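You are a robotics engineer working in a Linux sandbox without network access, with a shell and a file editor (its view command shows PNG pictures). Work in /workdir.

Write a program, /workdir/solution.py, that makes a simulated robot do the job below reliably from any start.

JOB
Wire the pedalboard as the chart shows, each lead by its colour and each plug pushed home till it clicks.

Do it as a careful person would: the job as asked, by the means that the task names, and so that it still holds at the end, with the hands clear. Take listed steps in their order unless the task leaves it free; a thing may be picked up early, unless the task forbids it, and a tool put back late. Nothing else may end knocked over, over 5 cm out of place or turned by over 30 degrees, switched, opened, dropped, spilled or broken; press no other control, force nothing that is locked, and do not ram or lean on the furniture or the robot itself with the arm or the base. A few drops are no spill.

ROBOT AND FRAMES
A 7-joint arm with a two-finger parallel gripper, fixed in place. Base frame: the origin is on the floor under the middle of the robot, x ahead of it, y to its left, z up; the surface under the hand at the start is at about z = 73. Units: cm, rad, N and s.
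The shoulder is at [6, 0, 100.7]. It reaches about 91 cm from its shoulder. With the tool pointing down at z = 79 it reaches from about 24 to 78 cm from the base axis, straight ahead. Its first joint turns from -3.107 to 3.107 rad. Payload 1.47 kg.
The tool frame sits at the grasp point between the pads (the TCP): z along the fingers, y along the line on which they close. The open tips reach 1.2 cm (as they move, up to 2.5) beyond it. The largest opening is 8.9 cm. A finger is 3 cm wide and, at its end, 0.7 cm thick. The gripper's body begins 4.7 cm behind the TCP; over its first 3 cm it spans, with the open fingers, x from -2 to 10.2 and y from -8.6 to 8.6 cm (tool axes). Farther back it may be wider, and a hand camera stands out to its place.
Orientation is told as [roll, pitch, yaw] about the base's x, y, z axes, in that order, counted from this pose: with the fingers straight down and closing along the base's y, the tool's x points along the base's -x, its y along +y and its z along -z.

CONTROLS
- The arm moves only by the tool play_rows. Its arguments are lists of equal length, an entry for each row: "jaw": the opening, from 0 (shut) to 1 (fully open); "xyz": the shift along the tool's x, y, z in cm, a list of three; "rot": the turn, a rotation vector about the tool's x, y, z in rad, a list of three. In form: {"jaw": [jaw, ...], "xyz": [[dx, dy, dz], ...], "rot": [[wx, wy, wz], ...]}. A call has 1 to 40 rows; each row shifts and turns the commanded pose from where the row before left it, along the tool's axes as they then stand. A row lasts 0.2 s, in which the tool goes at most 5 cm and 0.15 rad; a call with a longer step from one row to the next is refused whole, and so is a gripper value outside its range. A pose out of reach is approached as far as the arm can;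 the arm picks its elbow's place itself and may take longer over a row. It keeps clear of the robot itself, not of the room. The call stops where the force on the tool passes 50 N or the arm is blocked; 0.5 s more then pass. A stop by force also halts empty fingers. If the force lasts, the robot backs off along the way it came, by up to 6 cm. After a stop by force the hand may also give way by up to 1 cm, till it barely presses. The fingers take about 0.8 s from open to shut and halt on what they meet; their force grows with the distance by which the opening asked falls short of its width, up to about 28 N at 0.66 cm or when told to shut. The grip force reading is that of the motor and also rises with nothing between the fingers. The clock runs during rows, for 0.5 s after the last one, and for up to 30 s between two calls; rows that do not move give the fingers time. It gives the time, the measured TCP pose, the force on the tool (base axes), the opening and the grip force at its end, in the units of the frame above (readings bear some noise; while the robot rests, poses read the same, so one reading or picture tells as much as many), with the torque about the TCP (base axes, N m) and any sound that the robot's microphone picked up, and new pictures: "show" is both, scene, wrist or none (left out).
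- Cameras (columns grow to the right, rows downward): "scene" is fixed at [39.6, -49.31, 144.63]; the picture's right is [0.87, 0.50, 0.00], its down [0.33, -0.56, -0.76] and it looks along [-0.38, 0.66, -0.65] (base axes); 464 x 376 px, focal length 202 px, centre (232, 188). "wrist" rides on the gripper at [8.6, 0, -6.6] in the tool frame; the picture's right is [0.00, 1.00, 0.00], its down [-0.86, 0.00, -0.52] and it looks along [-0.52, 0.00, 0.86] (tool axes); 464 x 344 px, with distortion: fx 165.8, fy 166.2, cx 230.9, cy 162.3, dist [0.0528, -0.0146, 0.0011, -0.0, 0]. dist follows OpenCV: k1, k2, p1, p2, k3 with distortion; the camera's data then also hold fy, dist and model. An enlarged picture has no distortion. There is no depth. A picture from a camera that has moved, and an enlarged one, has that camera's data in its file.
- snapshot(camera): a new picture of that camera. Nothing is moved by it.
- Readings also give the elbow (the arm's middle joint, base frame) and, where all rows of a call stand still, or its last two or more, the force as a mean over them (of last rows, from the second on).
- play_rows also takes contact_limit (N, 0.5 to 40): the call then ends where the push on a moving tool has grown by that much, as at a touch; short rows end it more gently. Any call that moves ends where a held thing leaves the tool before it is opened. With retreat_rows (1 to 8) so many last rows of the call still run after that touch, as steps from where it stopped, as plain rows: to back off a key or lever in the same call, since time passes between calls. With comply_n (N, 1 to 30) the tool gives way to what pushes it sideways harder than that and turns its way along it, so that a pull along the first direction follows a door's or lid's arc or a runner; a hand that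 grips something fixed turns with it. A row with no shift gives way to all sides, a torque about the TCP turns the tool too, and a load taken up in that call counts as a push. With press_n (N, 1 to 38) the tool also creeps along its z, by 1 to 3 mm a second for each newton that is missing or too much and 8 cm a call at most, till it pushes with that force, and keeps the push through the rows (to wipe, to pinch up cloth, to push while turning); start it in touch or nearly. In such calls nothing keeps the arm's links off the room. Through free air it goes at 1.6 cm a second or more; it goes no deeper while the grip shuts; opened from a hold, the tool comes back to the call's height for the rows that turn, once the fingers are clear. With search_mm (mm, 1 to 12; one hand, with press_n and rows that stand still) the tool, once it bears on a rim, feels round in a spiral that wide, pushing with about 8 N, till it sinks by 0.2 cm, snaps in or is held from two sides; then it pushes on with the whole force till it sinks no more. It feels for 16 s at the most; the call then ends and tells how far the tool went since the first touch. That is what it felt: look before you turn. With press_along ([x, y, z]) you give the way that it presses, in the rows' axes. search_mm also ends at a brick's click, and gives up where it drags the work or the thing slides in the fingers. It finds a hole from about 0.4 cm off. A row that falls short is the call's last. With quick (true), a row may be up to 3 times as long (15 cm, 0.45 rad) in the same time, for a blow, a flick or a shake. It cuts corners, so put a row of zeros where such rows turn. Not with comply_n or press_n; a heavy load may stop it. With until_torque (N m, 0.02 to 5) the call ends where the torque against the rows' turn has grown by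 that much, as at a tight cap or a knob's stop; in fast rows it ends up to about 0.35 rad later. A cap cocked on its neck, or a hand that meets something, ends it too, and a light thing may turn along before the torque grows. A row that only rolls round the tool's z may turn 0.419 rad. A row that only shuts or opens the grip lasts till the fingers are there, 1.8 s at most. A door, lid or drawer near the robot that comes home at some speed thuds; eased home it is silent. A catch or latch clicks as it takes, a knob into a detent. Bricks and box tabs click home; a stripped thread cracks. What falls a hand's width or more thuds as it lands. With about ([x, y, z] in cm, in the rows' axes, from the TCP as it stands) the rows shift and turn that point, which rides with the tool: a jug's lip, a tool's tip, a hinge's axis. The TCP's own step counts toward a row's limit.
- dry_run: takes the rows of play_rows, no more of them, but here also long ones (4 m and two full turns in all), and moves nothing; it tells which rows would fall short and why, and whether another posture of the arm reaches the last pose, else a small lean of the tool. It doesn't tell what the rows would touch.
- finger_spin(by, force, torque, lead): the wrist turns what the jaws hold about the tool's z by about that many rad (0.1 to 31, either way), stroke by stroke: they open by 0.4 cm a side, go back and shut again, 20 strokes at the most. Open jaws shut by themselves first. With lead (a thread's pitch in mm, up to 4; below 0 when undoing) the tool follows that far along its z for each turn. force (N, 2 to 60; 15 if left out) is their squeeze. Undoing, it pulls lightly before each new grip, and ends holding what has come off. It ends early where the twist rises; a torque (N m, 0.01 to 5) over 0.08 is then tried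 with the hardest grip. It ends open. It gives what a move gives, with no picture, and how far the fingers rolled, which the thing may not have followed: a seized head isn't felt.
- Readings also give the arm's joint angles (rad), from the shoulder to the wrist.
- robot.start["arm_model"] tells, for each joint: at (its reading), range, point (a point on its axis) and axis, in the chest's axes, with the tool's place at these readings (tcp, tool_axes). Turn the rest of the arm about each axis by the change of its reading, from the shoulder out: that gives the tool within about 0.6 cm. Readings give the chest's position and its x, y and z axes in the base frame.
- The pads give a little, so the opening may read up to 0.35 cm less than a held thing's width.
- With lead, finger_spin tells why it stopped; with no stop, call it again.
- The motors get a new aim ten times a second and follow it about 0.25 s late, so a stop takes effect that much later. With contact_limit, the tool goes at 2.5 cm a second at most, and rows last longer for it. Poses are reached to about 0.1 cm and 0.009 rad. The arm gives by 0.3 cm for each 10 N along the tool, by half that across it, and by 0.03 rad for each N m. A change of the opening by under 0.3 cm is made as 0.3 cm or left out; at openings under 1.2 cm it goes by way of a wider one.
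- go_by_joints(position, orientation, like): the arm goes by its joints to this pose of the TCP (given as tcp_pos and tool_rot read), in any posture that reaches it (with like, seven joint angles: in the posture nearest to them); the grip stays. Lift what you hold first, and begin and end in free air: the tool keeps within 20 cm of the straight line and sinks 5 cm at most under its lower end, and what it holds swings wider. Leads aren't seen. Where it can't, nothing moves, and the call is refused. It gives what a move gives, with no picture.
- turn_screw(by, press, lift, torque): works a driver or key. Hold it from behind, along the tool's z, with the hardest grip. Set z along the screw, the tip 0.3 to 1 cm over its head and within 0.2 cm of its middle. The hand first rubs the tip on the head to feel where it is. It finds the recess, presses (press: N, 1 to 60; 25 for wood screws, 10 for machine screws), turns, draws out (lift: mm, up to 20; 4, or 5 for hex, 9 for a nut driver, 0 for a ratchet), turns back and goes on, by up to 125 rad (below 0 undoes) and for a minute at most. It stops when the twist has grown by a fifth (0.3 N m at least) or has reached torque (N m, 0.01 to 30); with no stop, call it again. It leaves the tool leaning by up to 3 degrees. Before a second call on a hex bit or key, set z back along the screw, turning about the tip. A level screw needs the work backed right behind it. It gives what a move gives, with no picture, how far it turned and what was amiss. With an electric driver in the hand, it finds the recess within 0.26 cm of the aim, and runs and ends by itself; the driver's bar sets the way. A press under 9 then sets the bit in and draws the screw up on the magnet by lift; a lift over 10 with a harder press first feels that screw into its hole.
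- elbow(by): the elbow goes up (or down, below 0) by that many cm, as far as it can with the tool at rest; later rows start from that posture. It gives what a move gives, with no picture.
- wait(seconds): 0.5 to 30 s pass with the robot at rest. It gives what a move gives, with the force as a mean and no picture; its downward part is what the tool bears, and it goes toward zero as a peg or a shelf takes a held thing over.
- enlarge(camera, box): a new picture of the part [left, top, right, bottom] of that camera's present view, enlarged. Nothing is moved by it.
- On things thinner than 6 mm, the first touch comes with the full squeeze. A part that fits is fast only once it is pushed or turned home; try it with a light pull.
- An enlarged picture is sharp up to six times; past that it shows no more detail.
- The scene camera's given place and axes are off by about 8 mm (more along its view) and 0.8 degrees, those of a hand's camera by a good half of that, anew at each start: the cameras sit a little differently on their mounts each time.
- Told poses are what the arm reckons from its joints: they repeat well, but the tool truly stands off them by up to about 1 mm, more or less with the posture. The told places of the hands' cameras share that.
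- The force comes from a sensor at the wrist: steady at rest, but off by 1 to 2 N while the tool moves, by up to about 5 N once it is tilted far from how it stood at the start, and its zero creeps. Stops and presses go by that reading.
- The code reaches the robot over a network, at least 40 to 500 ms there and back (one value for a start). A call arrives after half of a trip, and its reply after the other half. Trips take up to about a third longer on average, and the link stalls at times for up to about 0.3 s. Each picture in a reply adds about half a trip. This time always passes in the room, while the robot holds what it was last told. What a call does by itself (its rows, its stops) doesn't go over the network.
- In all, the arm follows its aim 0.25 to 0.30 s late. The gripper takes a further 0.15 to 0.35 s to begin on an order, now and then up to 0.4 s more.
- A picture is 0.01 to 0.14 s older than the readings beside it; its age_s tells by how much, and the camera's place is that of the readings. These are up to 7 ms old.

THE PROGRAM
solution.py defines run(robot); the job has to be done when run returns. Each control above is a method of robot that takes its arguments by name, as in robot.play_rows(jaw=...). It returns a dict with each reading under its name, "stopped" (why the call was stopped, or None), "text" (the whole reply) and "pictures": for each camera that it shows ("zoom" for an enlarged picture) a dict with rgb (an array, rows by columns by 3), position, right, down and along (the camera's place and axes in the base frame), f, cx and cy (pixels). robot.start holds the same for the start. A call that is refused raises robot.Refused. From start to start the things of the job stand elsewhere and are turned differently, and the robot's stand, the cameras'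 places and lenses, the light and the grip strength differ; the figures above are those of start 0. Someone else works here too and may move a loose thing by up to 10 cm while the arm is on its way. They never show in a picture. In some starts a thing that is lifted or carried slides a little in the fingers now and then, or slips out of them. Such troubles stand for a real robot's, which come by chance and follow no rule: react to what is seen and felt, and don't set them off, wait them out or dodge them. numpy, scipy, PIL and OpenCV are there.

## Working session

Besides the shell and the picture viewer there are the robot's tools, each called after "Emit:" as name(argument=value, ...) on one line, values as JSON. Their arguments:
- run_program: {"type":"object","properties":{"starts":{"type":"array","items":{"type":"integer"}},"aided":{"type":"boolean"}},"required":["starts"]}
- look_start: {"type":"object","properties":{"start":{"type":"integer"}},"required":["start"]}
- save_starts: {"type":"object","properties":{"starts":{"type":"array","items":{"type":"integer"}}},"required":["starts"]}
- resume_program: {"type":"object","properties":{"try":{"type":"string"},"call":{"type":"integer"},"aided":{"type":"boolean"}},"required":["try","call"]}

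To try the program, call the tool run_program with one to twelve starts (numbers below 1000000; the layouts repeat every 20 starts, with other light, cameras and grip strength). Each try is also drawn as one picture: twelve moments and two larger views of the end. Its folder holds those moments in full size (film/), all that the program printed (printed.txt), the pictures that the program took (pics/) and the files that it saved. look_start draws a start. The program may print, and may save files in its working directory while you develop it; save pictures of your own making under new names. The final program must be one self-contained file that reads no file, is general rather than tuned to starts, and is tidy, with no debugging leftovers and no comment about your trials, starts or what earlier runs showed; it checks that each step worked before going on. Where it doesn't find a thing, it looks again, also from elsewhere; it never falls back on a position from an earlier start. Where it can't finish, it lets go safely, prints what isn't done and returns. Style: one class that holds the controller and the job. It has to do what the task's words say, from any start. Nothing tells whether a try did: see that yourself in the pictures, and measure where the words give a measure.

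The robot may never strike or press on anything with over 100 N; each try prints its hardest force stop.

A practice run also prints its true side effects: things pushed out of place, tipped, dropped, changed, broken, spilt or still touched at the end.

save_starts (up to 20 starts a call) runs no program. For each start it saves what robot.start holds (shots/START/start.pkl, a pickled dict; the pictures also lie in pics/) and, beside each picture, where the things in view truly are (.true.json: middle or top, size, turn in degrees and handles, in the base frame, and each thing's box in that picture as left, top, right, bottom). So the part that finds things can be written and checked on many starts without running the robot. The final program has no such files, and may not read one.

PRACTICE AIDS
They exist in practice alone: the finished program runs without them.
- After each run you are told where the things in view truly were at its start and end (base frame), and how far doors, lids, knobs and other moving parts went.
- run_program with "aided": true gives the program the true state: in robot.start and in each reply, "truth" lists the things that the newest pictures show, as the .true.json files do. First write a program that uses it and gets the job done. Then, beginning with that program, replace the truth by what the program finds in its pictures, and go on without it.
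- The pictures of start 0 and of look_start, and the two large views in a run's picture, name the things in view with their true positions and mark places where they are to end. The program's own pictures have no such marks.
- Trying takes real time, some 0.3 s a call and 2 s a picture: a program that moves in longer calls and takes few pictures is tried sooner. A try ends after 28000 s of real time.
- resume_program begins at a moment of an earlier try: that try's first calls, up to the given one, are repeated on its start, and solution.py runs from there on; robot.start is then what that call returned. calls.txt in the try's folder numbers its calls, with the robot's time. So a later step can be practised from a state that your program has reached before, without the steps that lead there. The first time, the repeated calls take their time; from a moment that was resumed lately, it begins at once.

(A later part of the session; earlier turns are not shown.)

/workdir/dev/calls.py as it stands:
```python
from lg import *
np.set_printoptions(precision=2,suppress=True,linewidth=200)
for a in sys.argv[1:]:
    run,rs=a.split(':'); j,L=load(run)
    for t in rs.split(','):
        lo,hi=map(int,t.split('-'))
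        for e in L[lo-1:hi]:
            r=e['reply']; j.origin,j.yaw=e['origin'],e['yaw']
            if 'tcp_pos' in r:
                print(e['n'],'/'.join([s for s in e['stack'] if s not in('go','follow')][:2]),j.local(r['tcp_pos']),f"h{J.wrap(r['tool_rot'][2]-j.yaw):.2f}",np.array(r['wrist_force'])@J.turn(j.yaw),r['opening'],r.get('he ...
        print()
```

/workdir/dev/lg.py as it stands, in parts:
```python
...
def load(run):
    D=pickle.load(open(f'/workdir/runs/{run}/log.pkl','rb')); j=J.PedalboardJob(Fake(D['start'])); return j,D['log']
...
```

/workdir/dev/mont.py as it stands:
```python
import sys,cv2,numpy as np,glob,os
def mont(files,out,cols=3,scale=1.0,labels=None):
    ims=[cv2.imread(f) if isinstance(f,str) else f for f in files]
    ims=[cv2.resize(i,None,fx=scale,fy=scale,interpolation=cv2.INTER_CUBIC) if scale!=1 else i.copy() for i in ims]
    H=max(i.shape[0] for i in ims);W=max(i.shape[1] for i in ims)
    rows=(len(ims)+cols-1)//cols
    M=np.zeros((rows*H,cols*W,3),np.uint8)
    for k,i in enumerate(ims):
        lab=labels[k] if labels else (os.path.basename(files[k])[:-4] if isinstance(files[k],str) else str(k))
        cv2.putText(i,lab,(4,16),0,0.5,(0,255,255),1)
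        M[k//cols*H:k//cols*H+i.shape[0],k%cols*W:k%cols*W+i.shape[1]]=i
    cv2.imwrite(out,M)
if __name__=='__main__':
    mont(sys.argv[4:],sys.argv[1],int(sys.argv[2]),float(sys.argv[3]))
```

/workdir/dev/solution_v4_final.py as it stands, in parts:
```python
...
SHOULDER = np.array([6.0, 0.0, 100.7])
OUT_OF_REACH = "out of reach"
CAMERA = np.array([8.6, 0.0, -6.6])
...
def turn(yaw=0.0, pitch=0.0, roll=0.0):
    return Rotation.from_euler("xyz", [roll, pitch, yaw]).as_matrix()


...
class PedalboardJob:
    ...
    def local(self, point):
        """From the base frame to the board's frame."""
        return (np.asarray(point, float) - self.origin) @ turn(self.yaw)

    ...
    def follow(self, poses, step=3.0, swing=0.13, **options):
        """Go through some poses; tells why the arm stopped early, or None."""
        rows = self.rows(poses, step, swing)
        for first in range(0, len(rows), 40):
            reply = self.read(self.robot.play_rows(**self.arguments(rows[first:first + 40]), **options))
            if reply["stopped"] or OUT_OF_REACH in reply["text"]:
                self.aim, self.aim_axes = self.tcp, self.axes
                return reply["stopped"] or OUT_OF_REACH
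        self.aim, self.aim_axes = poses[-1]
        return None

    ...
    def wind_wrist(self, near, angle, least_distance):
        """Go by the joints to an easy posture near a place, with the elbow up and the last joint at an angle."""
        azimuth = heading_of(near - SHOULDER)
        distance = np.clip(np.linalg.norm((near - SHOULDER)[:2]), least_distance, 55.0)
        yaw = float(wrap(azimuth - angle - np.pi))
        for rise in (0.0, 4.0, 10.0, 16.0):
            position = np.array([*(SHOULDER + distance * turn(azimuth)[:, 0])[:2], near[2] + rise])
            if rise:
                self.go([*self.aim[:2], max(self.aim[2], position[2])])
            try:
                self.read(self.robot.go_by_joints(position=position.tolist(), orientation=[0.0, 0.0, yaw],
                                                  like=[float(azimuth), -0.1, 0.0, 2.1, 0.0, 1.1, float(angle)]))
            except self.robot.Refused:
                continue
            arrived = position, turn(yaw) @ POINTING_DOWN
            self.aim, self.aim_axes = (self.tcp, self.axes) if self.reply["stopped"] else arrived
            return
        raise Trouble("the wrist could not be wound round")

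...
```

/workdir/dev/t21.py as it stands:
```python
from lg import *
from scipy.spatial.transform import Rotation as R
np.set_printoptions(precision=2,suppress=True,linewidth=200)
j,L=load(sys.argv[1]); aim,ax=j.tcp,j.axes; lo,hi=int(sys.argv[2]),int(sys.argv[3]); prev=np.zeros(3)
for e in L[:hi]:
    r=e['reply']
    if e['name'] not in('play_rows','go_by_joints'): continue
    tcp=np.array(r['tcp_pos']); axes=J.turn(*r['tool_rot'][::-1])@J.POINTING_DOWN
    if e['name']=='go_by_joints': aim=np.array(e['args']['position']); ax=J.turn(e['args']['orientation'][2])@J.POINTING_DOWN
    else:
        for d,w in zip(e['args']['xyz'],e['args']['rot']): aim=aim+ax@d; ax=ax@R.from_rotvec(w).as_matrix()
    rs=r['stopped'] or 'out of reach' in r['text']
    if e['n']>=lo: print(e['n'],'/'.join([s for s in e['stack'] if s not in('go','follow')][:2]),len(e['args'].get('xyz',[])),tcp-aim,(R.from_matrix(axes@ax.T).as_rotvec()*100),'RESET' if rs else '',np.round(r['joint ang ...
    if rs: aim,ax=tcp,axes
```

View /workdir/dev/a.png

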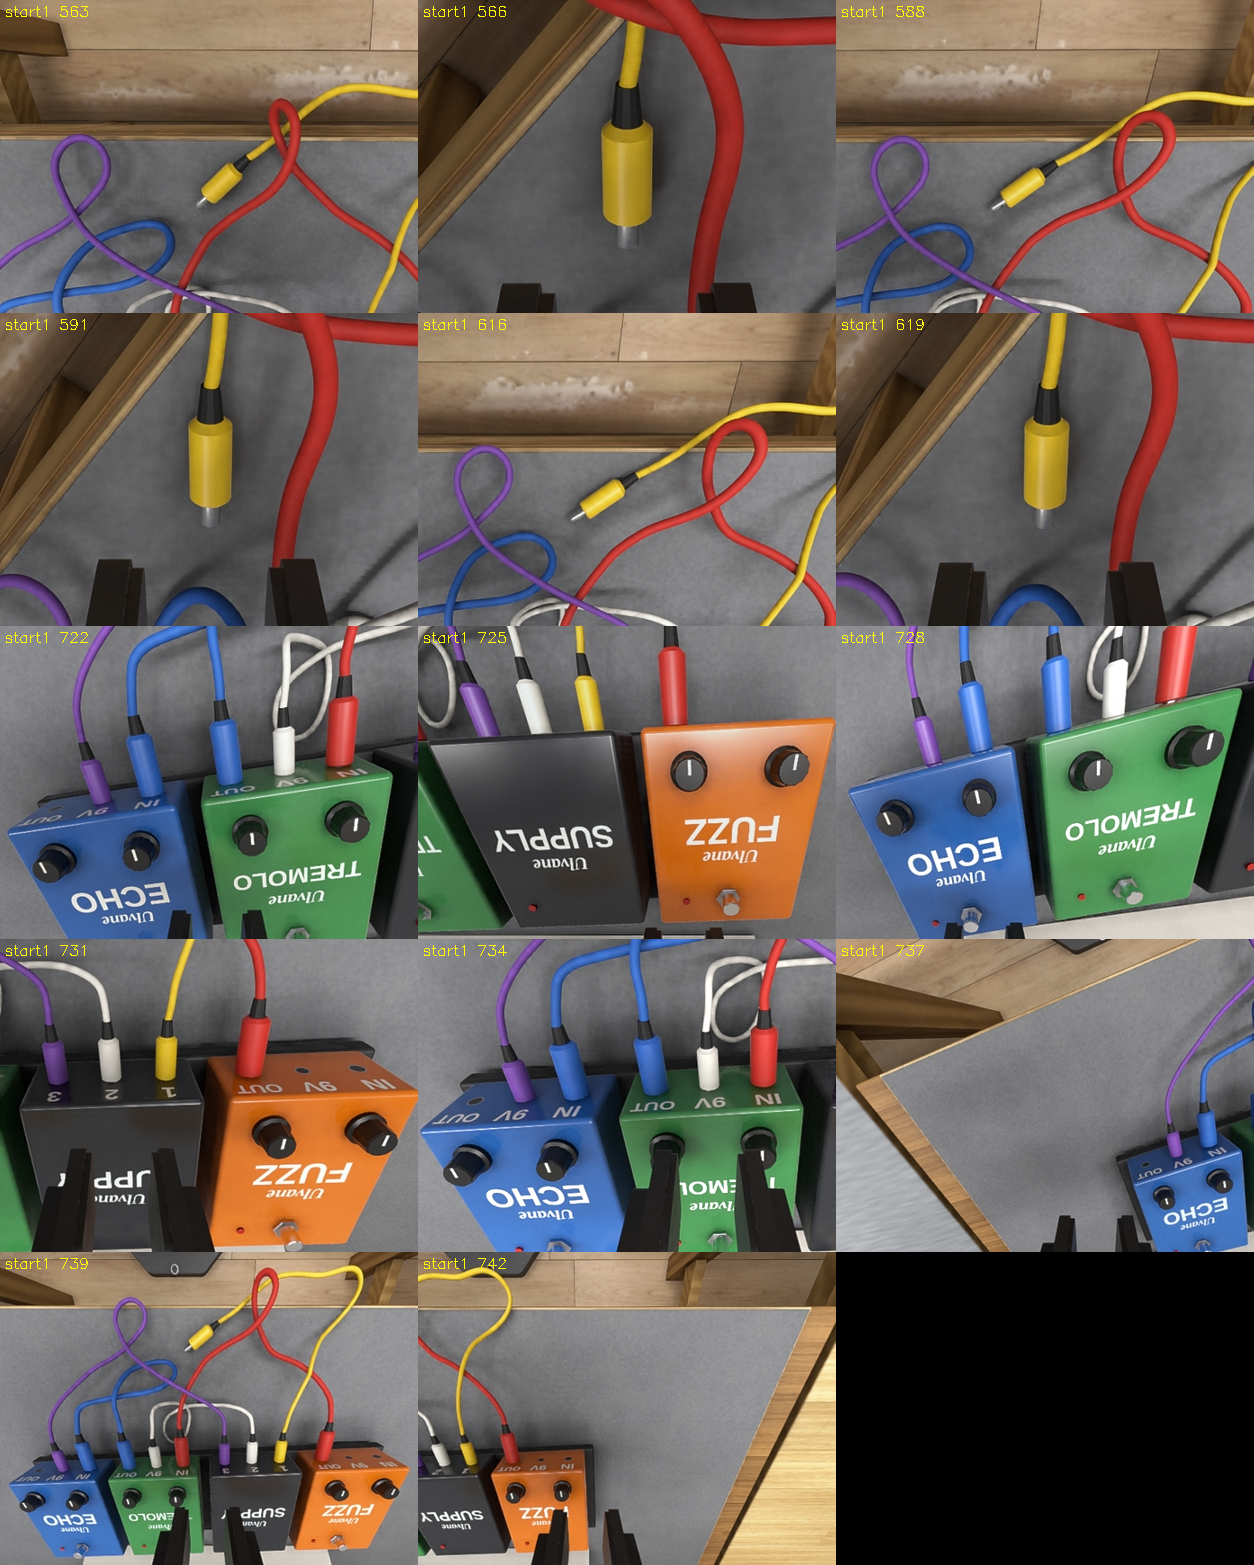

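```bash
cd /workdir/dev; cat lg.py; cat > t22.py <<'EOF'
from lg import *
np.set_printoptions(precision=2,suppress=True,linewidth=200)
j,L=load(sys.argv[1]); prev={}
o,y=L[30]['origin'],L[30]['yaw']; j.origin,j.yaw=o,y
for e in L:
    T=e['reply'].get('truth')
    if T and e['n']<int(sys.argv[2]):
        for t in T:
            if 'plug' not in t['name'] and 'lead' not in t['name']:
                c=j.local(t.get('centre',t.get('top')))
                if t['name'] not in prev or np.linalg.norm(c-prev[t['name']])>0.3:
                    print(e['n'],t['name'],c); prev[t['name']]=c
EOF
python3 t22.py 015_start1 760 | head -80
```

```text
import pickle,sys,numpy as np,cv2,importlib
sys.path.insert(0,'/workdir/dev')
from mont import mont
import job as J
class Fake:
    def __init__(s,start): s.start=start
def load(run):
    D=pickle.load(open(f'/workdir/runs/{run}/log.pkl','rb')); j=J.PedalboardJob(Fake(D['start'])); return j,D['log']
def pics(L): return [e for e in L if e['reply'].get('pictures')]
def setup(j,e,final=None):
    s=final or e
    j.origin,j.yaw,j.mount=s['origin'],s['yaw'],s['mount']; j.tcp,j.axes=e['tcp'],e['axes']
    (name,p),=list(e['reply']['pictures'].items())[:1]
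    return j.view(p,name!='scene')
def bgr(x): return np.clip(x,0,255).astype(np.uint8)[...,::-1] if x.ndim==3 else cv2.cvtColor(np.clip(x*255,0,255).astype(np.uint8),cv2.COLOR_GRAY2BGR)
def show(run,lo=0,hi=99999,cols=5,scale=0.8,out='/workdir/dev/a.png',want=None):
    j,L=load(run); P=[e for e in pics(L) if lo<=e['n']<=hi and (want is None or set(want)&set(e['stack']))]
    mont([bgr(list(e['reply']['pictures'].values())[0]['rgb']) for e in P],out,cols,scale,[f"{e['n']} {[s for s in e['stack'] if s not in ('enlarge','snapshot','<listcomp>')][0]}" for e in P])
if __name__=='__main__':
    a=sys.argv; show(a[1],int(a[2]) if len(a)>2 else 0,int(a[3]) if len(a)>3 else 99999,int(a[4]) if len(a)>4 else 5,float(a[5]) if len(a)>5 else 0.8,want=a[6].split(',') if len(a)>6 else None)
1 pedalboard [ 6.72  0.01 -0.49]
525 pedalboard [ 1.62 -0.13 -0.39]
```

```bash
cd /workdir/dev; python3 calls.py 015_start1:514-528 | cut -c1-190; python3 calls.py 015_start1:422-436 | cut -c1-190; python3 - <<'EOF'
from lg import *
j,L=load('015_start1')
for e in L[516:524]: print(e['n'],e['reply']['text'][:400].replace('\n',' | '),'\n')
EOF
```

```text
514 travel/put_camera [ 1.7   4.79 11.32] h-0.00 [-0.14  0.28  0.4 ] 2.05   
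516 travel/hover [ 1.62  4.86 14.  ] h-0.00 [0.   0.28 0.7 ] 1.65   
517 travel/hover [-7.69  5.24  5.3 ] h-0.00 [-0.21  0.78  0.5 ] 1.65   
518 feel_way/draw_out [-7.72  5.26 -1.77] h-0.00 [-0.07  0.07  0.6 ] 1.65   
519 open_to/draw_out [-7.75  5.25 -1.77] h-0.00 [0.   0.14 0.5 ] 0.23   
520 feel_way/draw_out [-7.76  5.21 -0.78] h-0.00 [-0.07  0.21  0.1 ] 0.23   
521 feel_way/draw_out [-14.7    4.7   -0.79] h-0.00 [2.69 0.71 0.5 ] 0.23   
522 release/draw_out [-14.68   4.68  -0.9 ] h-0.00 [2.33 0.78 0.5 ] 0.23   
523 open_to/release [-14.68   4.68  -0.9 ] h-0.00 [0.92 0.64 0.4 ] 1.91   
524 release/draw_out [-14.53   4.54   5.1 ] h0.00 [ 9.62 -1.42 -4.2 ] 1.95   
525 travel/put_camera [-14.87   4.37  13.08] h-0.00 [  9.4   -0.64 -17.2 ] 1.85   
526 travel/put_camera [-7.17  9.98 10.32] h-0.00 [0.   0.28 0.4 ] 1.95   
528 travel/hover [-7.21 10.   13.94] h-0.00 [0.   0.28 0.2 ] 1.95   

423 travel/hover [-3.43 15.51 14.  ] h0.00 [-0.07  0.21  0.  ] 1.58   
424 travel/hover [-13.74  13.98   7.3 ] h0.00 [-0.07  0.49  0.2 ] 1.58   
425 feel_way/draw_out [-13.8   14.02   0.24] h0.00 [-0.07  0.35  0.3 ] 1.58   
426 open_to/draw_out [-13.81  14.03   0.25] h0.00 [0.   0.28 0.3 ] 0.23   
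427 feel_way/draw_out [-13.77  14.03   1.28] h0.00 [-0.42  0.14  0.  ] 0.23   
428 feel_way/draw_out [-14.02  13.9    1.34] h-0.00 [ 1.77  0.49 -0.1 ] 0.23  stopped in row 4: F changed by as much as was aske 
429 feel_way/draw_out [-14.18  13.76   1.36] h-0.00 [2.47 0.64 0.1 ] 0.23  stopped in row 3: F changed by as much as was aske 
430 feel_way/draw_out [-14.28  13.74   1.34] h-0.00 [3.68 0.99 0.1 ] 0.23  stopped in row 3: F changed by as much as was aske 
431 release/draw_out [-14.25  13.77   1.31] h-0.00 [2.69 0.99 0.2 ] 0.23   
432 open_to/release [-14.38  13.81   1.24] h-0.00 [0.42 0.14 0.1 ] 2.05   
433 release/draw_out [-14.49  13.84   7.21] h0.00 [ 2.62  0.49 -1.2 ] 2.05   
434 travel/put_camera [-14.51  13.84  13.95] h0.00 [0.   0.28 0.5 ] 2.05 pop  
435 travel/put_camera [-6.85 19.8  10.16] h0.00 [-0.07  0.49  0.4 ] 2.05   

517 time: 941.9 | tcp_pos: [26.08, 47.67, 84.19] | tool_rot: [-0.003, 0.002, 0.784] | wrist_force: [-0.7, 0.4, 0.5] | torque: [-0.02, -0.11, -0.02] | opening: 1.65 | grasp_force: 0.0 | joint angles: [0.915, 0.326, 0.274, 2.018, -0.124, 0.817, -2.665] | elbow: [13.49, 12.1, 126.79] | joints allow a turn about the tool's z of: [6.109, -0.873] | chest position: [-0.02, 0.0, 100.69] | chest axes: [[1.0, 0.0, 0.0], [0.0, 1.0, 0 

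518 time: 946.2 | tcp_pos: [26.04, 47.66, 77.12] | tool_rot: [-0.003, 0.0, 0.784] | wrist_force: [-0.1, 0.0, 0.6] | torque: [0.03, -0.01, -0.02] | opening: 1.65 | grasp_force: 0.0 | joint angles: [0.958, 0.464, 0.22, 2.049, -0.168, 0.648, -2.635] | elbow: [15.22, 15.1, 124.59] | joints allow a turn about the tool's z of: [5.934, -1.047] | chest position: [-0.02, 0.0, 100.69] | chest axes: [[1.0, 0.0, 0.0], [0.0, 1.0, 0.0], 

519 time: 947.6 | tcp_pos: [26.03, 47.63, 77.12] | tool_rot: [-0.003, 0.002, 0.784] | wrist_force: [-0.1, 0.1, 0.5] | mean force: [-0.19, -0.04, 0.39] | torque: [0.02, -0.03, -0.02] | opening: 0.23 | grasp_force: 28.0 | joint angles: [0.958, 0.464, 0.22, 2.051, -0.168, 0.646, -2.635] | elbow: [15.22, 15.1, 124.59] | joints allow a turn about the tool's z of: [5.934, -1.047] | chest position: [-0.02, 0.0, 100.69] | chest axes 

520 time: 949.0 | tcp_pos: [26.05, 47.6, 78.11] | tool_rot: [-0.003, 0.002, 0.784] | wrist_force: [-0.2, 0.1, 0.1] | torque: [0.02, -0.02, -0.02] | opening: 0.23 | grasp_force: 28.0 | joint angles: [0.951, 0.442, 0.229, 2.049, -0.161, 0.668, -2.641] | elbow: [15.01, 14.7, 125.0] | joints allow a turn about the tool's z of: [6.109, -1.047] | chest position: [-0.02, 0.0, 100.69] | chest axes: [[1.0, 0.0, 0.0], [0.0, 1.0, 0.0 

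521 time: 953.3 | tcp_pos: [21.5, 42.33, 78.1] | tool_rot: [-0.003, 0.0, 0.784] | wrist_force: [1.4, 2.4, 0.5] | torque: [0.02, -0.04, -0.02] | opening: 0.23 | grasp_force: 28.0 | joint angles: [0.942, 0.272, 0.272, 2.316, -0.14, 0.569, -2.602] | elbow: [12.4, 11.2, 127.62] | joints allow a turn about the tool's z of: [6.109, -1.047] | chest position: [-0.02, 0.0, 100.69] | chest axes: [[1.0, 0.0, 0.0], [0.0, 1.0, 0.0], [0 

522 time: 954.3 | tcp_pos: [21.53, 42.33, 77.99] | tool_rot: [-0.003, 0.0, 0.784] | wrist_force: [1.1, 2.2, 0.5] | torque: [0.01, -0.03, -0.02] | opening: 0.23 | grasp_force: 27.2 | joint angles: [0.942, 0.276, 0.271, 2.313, -0.141, 0.567, -2.601] | elbow: [12.38, 11.2, 127.49] | joints allow a turn about the tool's z of: [6.109, -1.047] | chest position: [-0.02, 0.01, 100.69] | chest axes: [[1.0, 0.0, 0.0], [0.0, 1.0, -0. 

523 time: 955.6 | tcp_pos: [21.53, 42.33, 77.99] | tool_rot: [-0.003, 0.0, 0.784] | wrist_force: [0.2, 1.1, 0.4] | mean force: [0.55, 1.41, 0.43] | torque: [0.0, -0.05, -0.01] | opening: 1.91 | grasp_force: 0.0 | joint angles: [0.944, 0.278, 0.271, 2.313, -0.141, 0.567, -2.601] | elbow: [12.38, 11.2, 127.49] | joints allow a turn about the tool's z of: [6.109, -1.047] | chest position: [-0.02, 0.0, 100.69] | chest axes: [[1. 

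524 time: 957.4 | tcp_pos: [21.74, 42.34, 83.99] | tool_rot: [0.002, -0.009, 0.787] | wrist_force: [7.8, 5.8, -4.2] | torque: [0.15, -0.07, 0.17] | opening: 1.95 | grasp_force: 0.0 | joint angles: [0.908, 0.129, 0.311, 2.293, -0.063, 0.717, -2.665] | elbow: [10.08, 7.9, 129.09] | joints allow a turn about the tool's z of: [5.76, -0.349] | chest position: [0.0, 0.02, 100.69] | chest axes: [[1.0, 0.0, -0.0002], [0.0, 1.0, -0 
```

```bash
cd /workdir/dev; python3 t21.py 013_start103 25 200 | cut -c1-110 | awk 'NR%1==0' | head -120
```

```text
25 travel/put_camera 2 [-0.01 -0.06 -0.04] [-0.1   0.02 -0.23]  [ 1.1 -0.1  0.1  2.6] 
26 wind_wrist/travel 0 [ 0.05  0.03 -0.07] [0.   0.   0.25]  [ 0.5  0.3  0.7 -2.6] 
27 travel/put_camera 6 [ 0.02  0.03 -0.02] [ 0.04  0.32 -0.12]  [ 0.4  0.2  0.7 -2.6] 
29 wind_wrist/travel 0 [-0.01  0.03 -0.03] [ 0.49  0.07 -0.07]  [ 1.4  0.3  0.1 -2.5] 
30 travel/put_camera 3 [-0.02  0.02 -0.07] [-0.28 -0.   -0.08]  [ 1.4  0.5  0.1 -2.5] 
32 travel/put_camera 7 [-0.02 -0.04  0.03] [-0.28 -0.   -0.08]  [ 1.1  0.2  0.  -2.8] 
34 travel/put_camera 7 [-0.01 -0.07  0.03] [0.45 0.01 0.37]  [ 0.8  0.1 -0.2 -3. ] 
36 travel/put_camera 10 [-0.07 -0.03  0.06] [0.   0.   0.12]  [ 1.3  0.2  0.1 -2.5] 
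38 travel/hover 2 [-0.01 -0.01  0.08] [ 0.57  0.   -0.17]  [ 1.3  0.2  0.1 -2.5] 
39 wind_wrist/travel 0 [ 0.02 -0.04  0.01] [ 0.35 -0.07  0.24]  [ 1.2 -0.   0.1  2.1] 
40 travel/hover 4 [-0.02 -0.08 -0.07] [0.28 0.   0.24]  [1.2 0.1 0.1 2.1] 
42 take/take 1 [0.01 0.05 0.02] [ 0.35 -0.07 -0.04]  [1.2 0.2 0.1 2.1] 
43 feel_way/take 13 [-0.03 -0.04  0.04] [ 0.28  0.   -0.04]  [1.3 0.3 0.  2.1] 
44 open_to/take 1 [-0.03 -0.05  0.04] [ 0.28  0.   -0.04]  [1.3 0.3 0.  2.1] 
48 feel_way/move_held 2 [-0.04 -0.01  0.04] [ 0.28  0.   -0.04]  [1.3 0.3 0.  2.1] 
49 feel_way/move_held 13 [-0.02 -0.01  0.14] [ 0.35 -0.07 -0.04]  [1.3 0.1 0.  2.1] 
50 feel_way/move_held 21 [0.   0.04 0.05] [ 0.14 -0.14  0.42]  [ 1.9  0.5 -0.8  3.1] 
51 feel_way/move_held 6 [-0.03  0.01  0.08] [ 0.14 -0.14  0.42]  [ 1.8  0.5 -0.8  3. ] 
52 feel_way/move_held 6 [-0.04  0.    0.05] [ 0.14 -0.14  0.42]  [ 1.8  0.6 -0.7  3. ] 
54 push_home/push_home 2 [-0.04  0.09  0.14] [0.28 0.   0.42]  [ 1.8  0.6 -0.7  3. ] 
55 push_home/push_home 2 [-0.01  0.04  0.16] [ 0.14 -0.14  0.42]  [ 1.7  0.6 -0.7  3. ] 
56 push_home/push_home 4 [-0.19 -0.08  0.08] [0.07 0.21 0.62]  [ 1.7  0.6 -0.7  3. ] 
57 push_home/push_home 3 [-0.36 -0.25  0.12] [-0.36  0.63  0.52]  [ 1.7  0.6 -0.7  3. ] 
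58 push_home/push_home 2 [-0.45 -0.35  0.11] [-0.71  0.7   0.62]  [ 1.7  0.6 -0.7  3. ] 
59 push_home/push_home 1 [-0.29 -0.17  0.11] [-0.5   0.49  0.62]  [ 1.7  0.7 -0.7  3. ] heard: snap
60 release/plug_in 1 [-0.01 -0.01 -0.01] [ 0.   -0.    0.42]  [ 1.7  0.7 -0.7  3. ] 
61 open_to/release 1 [-0.03  0.03  0.14] [ 0.   -0.    0.42]  [ 1.7  0.7 -0.7  3. ] 
62 release/plug_in 6 [-0.08 -0.01  0.15] [0.14 0.14 0.42]  [ 1.7  0.5 -0.8  3.1] 
63 travel/put_camera 2 [-0.05 -0.01  0.19] [ 0.14 -0.14  0.42]  [ 1.9  0.5 -1.   3.1] 
64 wind_wrist/travel 0 [-0.02  0.03  0.04] [-0.14 -0.14  0.02]  [ 1.1  0.3  0.3 -2.5] 
65 travel/put_camera 2 [-0.02  0.04  0.03] [-0.14 -0.14 -0.08]  [ 1.1  0.3  0.3 -2.5] 
67 travel/hover 2 [-0.05  0.01 -0.05] [-0.14 -0.14 -0.08]  [ 1.1  0.3  0.3 -2.5] 
68 wind_wrist/travel 0 [-0.01 -0.02  0.02] [-0.56  0.3   0.18]  [1.3 0.1 0.  1.5] 
69 travel/hover 4 [ 0.02 -0.   -0.03] [-0.16  0.23  0.38]  [1.2 0.3 0.  1.5] 
71 take/take 1 [0.04 0.01 0.02] [0.  0.  0.5]  [1.2 0.3 0.  1.5] 
72 feel_way/take 13 [ 0.05 -0.01  0.08] [0.  0.  0.5]  [1.2 0.4 0.  1.5] 
73 open_to/take 1 [ 0.05 -0.02  0.08] [ 0.04  0.2  -0.  ]  [1.2 0.4 0.  1.5] 
76 feel_way/move_held 2 [ 0.04 -0.02  0.09] [ 0.04  0.2  -0.  ]  [1.2 0.4 0.  1.5] 
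77 feel_way/move_held 14 [-0.05  0.01  0.11] [0.04 0.2  0.2 ]  [1.2 0.3 0.  1.5] 
78 feel_way/move_held 15 [0.03 0.01 0.11] [-0.15  0.48  0.31]  [ 1.2  0.3 -0.1  2.4] 
79 feel_way/move_held 15 [-0.07  0.02  0.15] [0.35 0.36 0.62]  [ 1.8  0.4 -0.8  3.1] 
80 feel_way/move_held 6 [-0.01  0.03  0.07] [0.21 0.5  0.62]  [ 1.7  0.5 -0.8  3. ] 
81 feel_way/move_held 6 [-0.02  0.02  0.09] [0.14 0.43 0.72]  [ 1.7  0.5 -0.8  3. ] 
83 push_home/push_home 2 [-0.07  0.01  0.07] [0.35 0.36 0.72]  [ 1.7  0.5 -0.8  3. ] 
84 push_home/push_home 2 [-0.04 -0.    0.05] [0.14 0.43 0.72]  [ 1.7  0.6 -0.7  3. ] 
85 push_home/push_home 4 [-0.19 -0.06  0.08] [-0.07  0.35 -0.08]  [ 1.6  0.6 -0.7  3. ] 
86 push_home/push_home 3 [-0.35 -0.22  0.11] [-0.5   0.49 -0.08]  [ 1.6  0.6 -0.7  3. ] 
87 push_home/push_home 2 [-0.46 -0.33  0.11] [-0.71  0.7   0.02]  [ 1.6  0.6 -0.7  3. ] 
88 push_home/push_home 1 [-0.56 -0.44  0.11] [-1.    0.98  0.02]  [ 1.6  0.6 -0.7  3. ] 
89 push_home/push_home 2 [-0.44 -0.3   0.12] [-0.57  0.56 -0.08]  [ 1.6  0.6 -0.7  3. ] heard: snap
90 release/plug_in 1 [-0.02 -0.01 -0.02] [ 0.    0.   -0.08]  [ 1.6  0.6 -0.7  3. ] 
91 open_to/release 1 [0.01 0.01 0.09] [ 0.    0.   -0.08]  [ 1.6  0.6 -0.7  3. ] 
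92 release/plug_in 5 [-0.07 -0.04  0.07] [ 0.    0.   -0.08]  [ 1.7  0.5 -0.8  3.1] 
93 travel/put_camera 2 [-0.15  0.03  0.1 ] [ 0.14 -0.14  0.02]  [ 1.8  0.4 -0.9  3.1] 
94 wind_wrist/travel 0 [ 0.01 -0.06  0.01] [-0.14  0.14 -0.08]  [ 1.4  0.3  0.1 -2.5] 
95 travel/put_camera 4 [ 0.01 -0.03 -0.08] [-0.28  0.28 -0.08]  [ 1.4  0.7  0.  -2.5] 
97 travel/hover 2 [-0.01  0.05  0.04] [-0.    0.28 -0.08]  [ 1.4  0.6  0.1 -2.5] 
98 travel/hover 16 [ 0.03  0.05 -0.  ] [0.   0.   0.04]  [ 1.6  0.5 -0.2 -1. ] 
100 take/take 1 [0.02 0.04 0.05] [0.28 0.   0.31]  [ 1.6  0.6 -0.2 -1. ] 
101 feel_way/take 13 [-0.04 -0.06  0.02] [0.28 0.   0.31]  [ 1.6  0.6 -0.2 -1. ] 
102 open_to/take 1 [-0.03 -0.06  0.03] [0.28 0.   0.31]  [ 1.6  0.6 -0.2 -1. ] 
105 feel_way/move_held 2 [0.01 0.04 0.09] [0.28 0.   0.31]  [ 1.6  0.6 -0.2 -1. ] 
106 feel_way/move_held 13 [-0.03 -0.02  0.11] [ 0.43 -0.14  0.31]  [ 1.6  0.5 -0.2 -1. ] 
107 feel_way/move_held 14 [-0.04  0.02  0.03] [-0.14  0.14  0.22]  [ 1.3  0.4  0.1 -2.6] 
108 feel_way/move_held 6 [ 0.07 -0.01  0.04] [-0.14  0.14 -0.08]  [ 1.3  0.5  0.1 -2.6] 
109 feel_way/move_held 6 [ 0.06 -0.01  0.04] [-0.14 -0.14 -0.08]  [ 1.3  0.5  0.  -2.6] 
111 push_home/push_home 3 [-0.01 -0.01  0.07] [0.   0.   0.02]  [ 1.3  0.5  0.  -2.6] 
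112 push_home/push_home 2 [0.04 0.02 0.07] [-0.14  0.14  0.02]  [ 1.3  0.6  0.  -2.6] 
113 push_home/push_home 4 [0.   0.02 0.06] [-0.14  0.14  0.02]  [ 1.3  0.6  0.  -2.6] 
114 push_home/push_home 3 [-0.08  0.01  0.03] [-0.14  0.14  0.22]  [ 1.3  0.6  0.  -2.6] 
115 push_home/push_home 3 [-0.06 -0.02  0.07] [-0.14  0.14  0.22]  [ 1.3  0.6  0.  -2.6] 
116 push_home/push_home 3 [-0.18 -0.12  0.08] [-0.28  0.28  0.22]  [ 1.3  0.6  0.  -2.6] 
117 push_home/push_home 3 [-0.36 -0.29  0.08] [-0.92  0.35  0.03]  [ 1.3  0.6  0.  -2.6] 
118 push_home/push_home 1 [-0.45 -0.39  0.09] [-0.99  0.42  0.03]  [ 1.2  0.6  0.  -2.6] 
119 push_home/push_home 1 [-0.25 -0.17  0.08] [-0.64  0.35  0.03]  [ 1.2  0.6  0.  -2.6] 
120 push_home/push_home 2 [-0.26 -0.17  0.06] [-0.5   0.21  0.03]  [ 1.2  0.7  0.  -2.6] 
121 push_home/push_home 2 [-0.33 -0.26  0.09] [-0.64  0.35  0.03]  [ 1.2  0.7  0.  -2.6] heard: snap
122 release/plug_in 1 [ 0.   -0.01 -0.01] [-0.28  0.28  0.22]  [ 1.2  0.7  0.  -2.6] 
123 open_to/release 1 [ 0.02 -0.02  0.09] [-0.28  0.28  0.22]  [ 1.2  0.7  0.  -2.6] 
124 release/plug_in 5 [0.07 0.02 0.02] [-0.28  0.28  0.22]  [ 1.2  0.6  0.1 -2.6] 
125 travel/put_camera 3 [-0.01 -0.03 -0.01] [-0.21  0.21  0.02]  [ 1.3  0.5  0.  -2.6] 
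126 travel/put_camera 4 [0.01 0.06 0.13] [-0.21  0.21  0.22]  [ 1.4  0.8  0.1 -2.5] 
128 travel/hover 2 [0.1  0.04 0.12] [-0.21  0.21  0.22]  [ 1.4  0.8  0.1 -2.5] 
129 travel/hover 5 [ 0.1  -0.06  0.05] [ 0.1   0.17 -0.11]  [ 1.3  0.6  0.1 -2.8] 
131 take/take 1 [0.   0.   0.09] [0.33 0.16 0.36]  [ 1.3  0.6  0.1 -2.8] 
132 feel_way/take 13 [ 0.   -0.01  0.09] [0.33 0.16 0.36]  [ 1.3  0.7  0.1 -2.7] 
133 open_to/take 1 [ 0.   -0.01  0.08] [0.33 0.16 0.36]  [ 1.3  0.7  0.1 -2.7] 
136 feel_way/move_held 2 [0.01 0.   0.16] [0.33 0.16 0.36]  [ 1.3  0.7  0.1 -2.7] 
137 feel_way/move_held 7 [0.01 0.07 0.09] [0.33 0.16 0.36]  [ 1.3  0.6  0.1 -2.7] 
138 feel_way/move_held 13 [0.05 0.02 0.15] [0.33 0.16 0.36]  [ 1.3  0.5  0.1 -2.7] 
139 feel_way/move_held 40 [0.13 0.03 0.1 ] [0.28 0.   0.74]  [ 1.1  0.2  0.  -2.9] 
140 feel_way/move_held 1 [0.06 0.   0.06] [0.28 0.   0.42]  [ 1.1  0.2  0.  -2.9] 
141 feel_way/move_held 6 [0.11 0.01 0.04] [0.14 0.14 0.42]  [ 1.   0.3  0.  -2.9] 
142 feel_way/move_held 6 [0.08 0.   0.04] [0.14 0.14 0.42]  [ 1.1  0.4 -0.  -2.9] 
144 push_home/push_home 3 [0.04 0.   0.04] [0.14 0.14 0.42]  [ 1.1  0.4 -0.  -2.9] 
145 push_home/push_home 2 [ 0.1  -0.02  0.07] [0.14 0.14 0.42]  [ 1.1  0.4 -0.  -2.9] 
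146 push_home/push_home 4 [ 0.04  0.04 -0.  ] [0.14 0.43 0.62]  [ 1.1  0.4 -0.  -2.9] 
147 push_home/push_home 3 [0.03 0.02 0.01] [-0.01  0.57  0.62]  [ 1.1  0.4 -0.  -2.9] 
148 push_home/push_home 3 [-0.01 -0.01 -0.  ] [-0.15  0.56  0.62]  [ 1.1  0.4 -0.  -2.9] 
149 push_home/push_home 3 [-0.12 -0.15 -0.01] [-0.36  0.63  0.62]  [ 1.1  0.5 -0.  -2.9] 
150 push_home/push_home 2 [-0.3  -0.3   0.03] [-0.57  0.84  0.42]  [ 1.1  0.5 -0.  -2.9] 
151 push_home/push_home 2 [-0.36 -0.37  0.02] [-0.86  0.84  0.42]  [ 1.1  0.5 -0.  -2.9] 
152 push_home/push_home 1 [-0.2  -0.19 -0.01] [-0.5   0.77  0.42]  [ 1.1  0.5 -0.  -2.9] 
153 push_home/push_home 2 [-0.13 -0.12 -0.01] [-0.5   0.77  0.42]  [ 1.1  0.5 -0.  -2.9] heard: snap
154 release/plug_in 1 [ 0.    0.   -0.01] [-0.22  0.49  0.42]  [ 1.1  0.5 -0.  -2.9] 
155 open_to/release 1 [0.01 0.   0.01] [-0.29  0.7   0.42]  [ 1.1  0.5 -0.  -2.9] 
156 release/plug_in 5 [0.09 0.03 0.12] [-0.14 -0.14  0.42]  [ 1.   0.4 -0.  -2.9] 
157 travel/put_camera 3 [ 0.01 -0.01  0.09] [-0.14 -0.14  0.42]  [ 1.   0.3  0.  -2.9] 
158 travel/put_camera 8 [0.23 0.08 0.06] [0.   0.   0.36]  [ 0.8  0.2 -0.2 -3.1] 
160 travel/hover 2 [0.12 0.06 0.09] [ 0.08 -0.18  0.56]  [ 0.8  0.2 -0.2 -3. ] 
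161 wind_wrist/travel 0 [-0.05  0.04  0.02] [ 0.36 -0.35  0.3 ]  [ 0.9  0.  -0.2  1.4] 
162 travel/hover 4 [-0.04  0.01 -0.03] [-0.22  0.21  0.3 ]  [ 0.8  0.2 -0.2  1.4] 
164 take/take 1 [0.01 0.02 0.03] [-0.14  0.14 -0.01]  [ 0.8  0.2 -0.1  1.4] 
165 feel_way/take 13 [-0.06  0.01  0.02] [-0.21  0.21 -0.01]  [ 0.8  0.3 -0.1  1.4] 
166 open_to/take 1 [-0.07 -0.    0.01] [-0.21  0.21 -0.01]  [ 0.8  0.3 -0.1  1.4] 
169 feel_way/move_held 2 [-0.06  0.01  0.1 ] [-0.21  0.21 -0.01]  [ 0.8  0.3 -0.1  1.4] 
170 feel_way/move_held 13 [-0.06  0.01  0.08] [-0.14  0.14 -0.01]  [ 0.8  0.2 -0.1  1.4] 
171 feel_way/move_held 16 [-0.02 -0.02  0.12] [-0.22  0.49  0.22]  [ 1.5  0.2 -0.6  3.1] 
172 feel_way/move_held 6 [-0.01  0.02  0.06] [-0.07  0.35 -0.28]  [ 1.4  0.3 -0.6  3. ] 
173 feel_way/move_held 6 [-0.08  0.    0.03] [-0.07  0.35 -0.28]  [ 1.4  0.4 -0.6  3. ] 
```

```bash
cd /workdir/dev; cat > t23.py <<'EOF'
from lg import *
from scipy.spatial.transform import Rotation as R
np.set_printoptions(precision=2,suppress=True,linewidth=200)
for run in sys.argv[1:]:
    j,L=load(run); aim,ax=j.tcp,j.axes; out=[]; 
    for e in L:
        r=e['reply']
        if e['name'] not in('play_rows','go_by_joints'): continue
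        tcp=np.array(r['tcp_pos']); axes=J.turn(*r['tool_rot'][::-1])@J.POINTING_DOWN
        if e['name']=='go_by_joints': aim=np.array(e['args']['position']); ax=J.turn(e['args']['orientation'][2])@J.POINTING_DOWN; out.append('J')
        else:
            for d,w in zip(e['args']['xyz'],e['args']['rot']): aim=aim+ax@d; ax=ax@R.from_rotvec(w).as_matrix()
        rs=r['stopped'] or 'out of reach' in r['text']
        st=[s for s in e['stack'] if s not in('go','follow')]
        if rs: aim,ax=tcp,axes; out.append('S')
        elif st[0]=='travel' and st[1]=='hover' : out.append(f"{e['n']}:{(tcp-aim)[2]:.2f}")
        elif st[0]=='release' and len(e['args']['xyz'])==1: out.append('r')
    print(run,' '.join(out).replace('S S','S').replace('S S','S'))
EOF
python3 t23.py 015_start0 013_start103 013_start105 | cut -c1-2500
```

```text
015_start0 J J J J J 40:0.02 41:-0.04 r 65:0.12 66:0.07 J J J S 113:0.09 J 115:0.08 r J J S 154:0.08 155:0.04 r 166:0.03 167:0.03 r r 192:-0.02 193:-0.00 r J 220:0.01 221:0.09 238:0.08 239:-0.00 r 268:0.21 J 270:0.00 S r 280:-0.19 281:-0.13 S r 292:-0.24 293:-0.17 S r 310:-0.06 311:0.01 r 322:-0.06 J 324:0.01 r J 355:0.01 356:0.05 r 384:0.12 385:0.12 r 415:0.30 416:0.31 r 441:0.29 442:0.38 r 452:0.46 453:0.39 r 463:0.40 464:0.52 r 480:0.49 481:0.50 r J 491:0.09 492:0.07 r 517:0.04 J 519:0.06 536:0.09 J 538:0.01 r J 578:0.01 J 580:0.04 S r J 592:0.05 593:-0.02 J 599:0.03 600:-0.06 J 606:-0.01 607:-0.05 J 619:-0.02 620:0.04 S r 634:-0.13 635:-0.14 640:-0.20 641:-0.06 J 665:-0.02 J 667:-0.03 672:0.02 673:-0.02 678:-0.00 679:0.04 690:0.05 691:0.05 r J 724:-0.00 J 726:0.07 S r J 759:0.08 J 761:0.09 S r J S J J J 807:-0.00 808:-0.00 S r J J S 847:-0.09 848:-0.06 S r J J S 887:-0.02 888:0.11 S r S J J S 947:-0.01 948:-0.00 S r S 985:0.13 986:0.07 S r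 J J S 1025:0.05 1026:0.03 S r 1064:-0.23 J 1066:0.03 S r J J 1101:-0.00 1102:0.04 S r J J 1137:0.02 1138:0.01 S r J 1178:0.05 J 1180:-0.01 S r J 1215:-0.02 J 1217:0.01 S r J 1253:0.02 J 1255:0.06 S r J
013_start103 J J J 38:0.08 J 40:-0.07 r J 67:-0.05 J 69:-0.03 r J 97:0.04 98:-0.00 r 128:0.12 129:0.05 r 160:0.09 J 162:-0.03 r 192:0.11 J 194:0.02 r 225:0.02 J 227:-0.10 r 253:0.04 J 255:0.08 r 282:0.12 283:0.03 r 309:0.17 J 311:-0.01 r J
013_start105 J J J 38:0.02 J 40:-0.05 r J 66:0.01 J 68:-0.06 r J 96:-0.02 97:-0.03 r 126:0.04 127:0.04 r 158:0.08 J 160:-0.01 r 197:-0.02 J 199:0.04 r 230:0.07 J 232:-0.03 r 257:0.04 J 259:-0.05 r r J 283:-0.03 284:-0.07 r 311:0.03 312:0.03 r 338:0.16 J 340:0.04 r J
```

```bash
cd /workdir; cat runs/015_start0/dev.txt | cut -c1-200 | grep -vE ' (ring|carry) ' | sed -n '28,110p'
```

```text
[178 t=402]   slide 0.26 up -2.7 aside 0.00 truth err [ 0.02 -0.03 -0.23] -5
white lead: PRETENDED slide
[178 t=402]   put back
[194 t=432] fit white [-14.99   5.84] h0.58 s0.77 | dz0.25 p0.13 s0.96 err [ 0.05 -0.06 -0.14] -9
[197 t=438]   take roll 0.0 gap 6.06 open 1.08 [-0.18 -0.07  0.02] j7 2.665 q [0.7 0.2 0.1]
[204 t=452]   slide 0.32 up -7.1 aside -0.00 truth err [ 0.06 -0.01 -0.11] -8
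[212 t=461]   push 7 True 0.0 1.17 [ 0.4   0.04 -0.16] [-12.16   0.47   1.8 ] max 17.2
[222 t=485] fit red [-9.28 19.05] h-1.58 s0.93 | dz0.07 p-0.04 s0.95 err [-0.04 -0.13 -0.02] 0
[225 t=491]   take roll 0.0 gap 1.14 open 1.36 [0.01 0.04 0.03] j7 -1.114 q [0.9 0.4 0.2]
[230 t=500]   DROP red 0 [-6.96 12.96  4.99] 0.0
red lead: the plug slipped out of the fingers
[240 t=518] fit red [-6.48 17.21] h0.13 s0.89 | dz0.15 p0.01 s0.93 err [ 0.03 -0.14 -0.02] 0
[243 t=524]   take roll 0.0 gap 1.73 open 1.36 [ 0.08 -0.02  0.13] j7 -2.787 q [0.7 0.5 0.4]
[251 t=536]   slide 0.01 up 1.9 aside -0.00 truth err [ 0.02  0.03 -0.05] 3
[261 t=548]   push 2 True 0.0 0.29 [0.   0.03 0.01] [-7.99  0.1   1.8 ] max 13.3
[271 t=569] fit red [-4.45 11.9 ] h0.36 s0.84 | dz0.21 p0.02 s0.91 err [-0.   -0.04 -0.02] 0
[273 t=572]   take roll -0.06 gap 0.18 open 2.17 [0.02 0.27 4.06] j7 3.0 q [ 1.1  0.4 -0.1]
red lead: something is in the way of the fingers
[282 t=586] fit red [-4.12 12.03] h0.46 s0.79 | dz0.33 p0.00 s0.90 err [-0.   -0.08 -0.02] 0
[285 t=590]   take roll -0.12 gap 0.13 open 2.17 [-0.14  0.43  3.53] j7 3.004 q [ 1.1  0.4 -0.1]
red lead: something is in the way of the fingers
[294 t=604] fit red [-4.04 12.07] h0.49 s0.84 | dz0.19 p-0.00 s0.90 err [ 0.06 -0.01 -0.02] 0
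[297 t=608]   take roll -0.12 gap 0.05 open 2.17 [-0.21  0.35  3.36] j7 2.981 q [ 1.1  0.4 -0.1]
red lead: something is in the way of the fingers
[309 t=619]   cord near [-7.57 10.19 -4.13] namespace(position=array([-8.4 ,  9.79, -2.25]), heading=np.float64(0.2617993877991494))
[325 t=656] fit red [-8.38  5.62] h-0.32 s0.91 | dz0.16 p-0.02 s0.94 err [-0.01 -0.06 -0.02] 0
[328 t=662]   take roll 0.0 gap 1.53 open 1.4 [-0.03 -0.02  0.05] j7 -2.667 q [0.7 0.3 0.2]
[336 t=675]   slide 0.08 up -0.1 aside -0.00 truth err [0.05 0.04 0.  ] 0
[347 t=688]   push 6 True 0.0 0.54 [0.09 0.02 0.  ] [-11.24   0.53   5.3 ] max 16.7
[357 t=709] fit blue [ -9.34 -20.1 ] h1.57 s0.92 | dz0.03 p-0.03 s0.93 err [ 0.05 -0.09 -0.02] 0
[360 t=715]   take roll 0.0 gap 1.21 open 1.36 [0.05 0.02 0.03] j7 1.094 q [ 0.3  0.5 -0. ]
[367 t=727]   slide 0.17 up 0.3 aside -0.00 truth err [-0.1  -0.06 -0.01] 0
[377 t=739]   push 9 True 0.0 0.36 [-0.03 -0.02 -0.02] [-7.84  2.64  3.  ] max 13.9
[386 t=753] fit blue [ -5.48 -19.36] h-0.43 s0.84 | dz0.17 p-0.02 s0.90 err [ 0.08 -0.03 -0.02] 0
[389 t=759]   take roll 0.0 gap 0.96 open 1.4 [-0.05 -0.02  0.11] j7 2.953 q [ 0.7  0.6 -0.4]
[397 t=774]   slide 0.03 up 2.2 aside 0.01 truth err [ 0.05  0.01 -0.1 ] 2
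[408 t=787]   push 8 True 0.0 0.48 [-0.    0.08  0.  ] [-8.55  1.23  2.5 ] max 15.6
[417 t=801] fit purple [-17.28 -19.68] h1.57 s0.96 | dz0.13 p-0.04 s0.99 err [-0.03 -0.03  0.06] 0
[420 t=807]   take roll 0.0 gap 1.43 open 1.05 [-0.07  0.04  0.26] j7 0.883 q [ 0.6  0.3 -0.4]
[427 t=820]   slide 0.11 up -0.2 aside -0.00 truth err [-0.07  0.    0.05] 0
[434 t=829]   push 10 True 0.0 0.57 [-0.02  0.02  0.04] [-12.29   3.3    4.7 ] max 17.9
[443 t=840] fit purple [-10.66 -20.11] h-0.25 s0.90 | dz0.14 p-0.02 s0.94 err [ 0.05 -0.08 -0.04] 0
[445 t=844]   take roll 0.0 gap 2.82 open 1.95 [-0.    0.01  0.42] j7 2.677 q [ 0.8  0.4 -0.5]
purple lead: something is in the way of the fingers
[454 t=855] fit purple [-10.66 -20.09] h-0.25 s0.92 | dz0.12 p-0.03 s0.95 err [ 0.06 -0.07 -0.04] 0
[456 t=860]   take roll 0.0 gap 2.83 open 1.95 [-0.06  0.03  0.51] j7 2.669 q [ 0.8  0.5 -0.5]
purple lead: something is in the way of the fingers
[465 t=870] fit purple [-10.7  -20.09] h-0.23 s0.96 | dz0.06 p-0.03 s0.97 err [ 0.02 -0.06 -0.04] 0
[467 t=875]   take roll 0.0 gap 2.97 open 1.95 [-0.04 -0.01  0.47] j7 2.642 q [ 0.8  0.5 -0.5]
purple lead: something is in the way of the fingers
[479 t=886]   cord near [-14.59 -19.16  -4.25] namespace(position=array([-15.2 , -18.56,  -2.25]), heading=np.float64(-0.5235987755982988))
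[493 t=912] fit purple [-10.68 -20.06] h-0.24 s0.96 | dz0.09 p-0.04 s0.97 err [ 0.03 -0.03 -0.04] 0
[496 t=918]   take roll 0.0 gap 2.88 open 1.15 [0.05 0.   0.08] j7 2.819 q [ 0.5  0.4 -0.2]
[504 t=937]   slide 0.04 up 0.2 aside 0.00 truth err [-0.04  0.04  0.04] 0
[510 t=944]   push 5 True 0.0 0.41 [0.03 0.06 0.03] [-8.27  1.09  3.3 ] max 15.2
[520 t=962] fit yellow [-17.33  22.68] h-1.56 s0.89 | dz0.03 p-0.03 s0.90 err [ 0.01 -0.04  0.06] 0
[523 t=967]   take roll 0.0 gap 1.37 open 1.08 [0.06 0.01 0.08] j7 -1.073 q [1.3 0.3 0. ]
[528 t=980]   DROP yellow 0 [-5.11 15.95  5.22] 0.0
yellow lead: the plug slipped out of the fingers
[539 t=999] fit yellow [-12.27  20.79] h0.93 s0.90 | dz0.24 p-0.04 s0.93 err [ 0.02 -0.09 -0.04] 0
[542 t=1005]   take roll 0.0 gap 3.30 open 1.12 [-0.01  0.04  0.01] j7 2.672 q [1.  0.3 0.1]
[549 t=1017]   slide 0.15 up -0.1 aside 0.00 truth err [-0.1  -0.02 -0.01] 0
[555 t=1024]   push 1 True 0.0 0.40 [0.07 0.06 0.01] [-7.99  0.52  3.5 ] max 14.4
yellow lead: there is no room to grip the plug
yellow lead: there is no room to grip the plug
yellow lead: there is no room to grip the plug
[577 t=1050]   cord near [-7.31 13.24 -4.25] namespace(position=array([-8.3 , 12.94, -2.25]), heading=np.float64(0.2617993877991494))
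[594 t=1084] fit yellow [-3.72 13.77] h0.27 s0.56 | dz0.16 p-0.09 s0.61 err [-0.01 -0.18 -0.04] 0
[594 t=1084]   take roll 0.22 gap -0.14 open 2.05 [ 0.11 -1.06  6.83] j7 -2.923 q [-0.   0.6  1.1]
yellow lead: there is no room to grip the plug
[601 t=1094] fit yellow [-3.72 13.79] h0.27 s0.71 | dz0.09 p-0.02 s0.72 err [-0.01 -0.16 -0.04] 0
[601 t=1094]   take roll 0.17 gap -0.16 open 2.05 [ 0.36 -1.55  6.83] j7 -2.899 q [-0.1  0.8  1.2]
yellow lead: there is no room to grip the plug
[608 t=1103] fit yellow [-3.72 13.78] h0.26 s0.71 | dz0.13 p-0.04 s0.73 err [-0.01 -0.17 -0.04] 0
[608 t=1103]   take roll 0.17 gap -0.16 open 2.05 [ 0.43 -1.58  6.84] j7 -2.901 q [-0.1  0.8  1.2]
yellow lead: there is no room to grip the plug
[618 t=1114]   cord near [-7.58 12.75 -4.25] namespace(position=array([-8.8 , 12.85, -2.25]), heading=np.float64(0.0))
[636 t=1142] fit yellow [-3.88 12.96] h0.01 s0.63 | dz0.23 p-0.15 s0.67 err [-0.09 -0.09 -0.04] 0
[636 t=1142]   take roll 0.12 gap -0.16 open 2.01 [-0.04 -0.36  6.77] j7 -2.964 q [0.8 0.3 0.2]
yellow lead: there is no room to grip the plug
[642 t=1149] fit yellow [-3.79 12.96] h0.01 s0.61 | dz0.25 p-0.04 s0.66 err [-0.   -0.09 -0.04] 0
[642 t=1149]   take roll 0.12 gap -0.16 open 2.01 [-0.12 -0.34  6.85] j7 -2.983 q [0.8 0.3 0.2]
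yellow lead: there is no room to grip the plug
```

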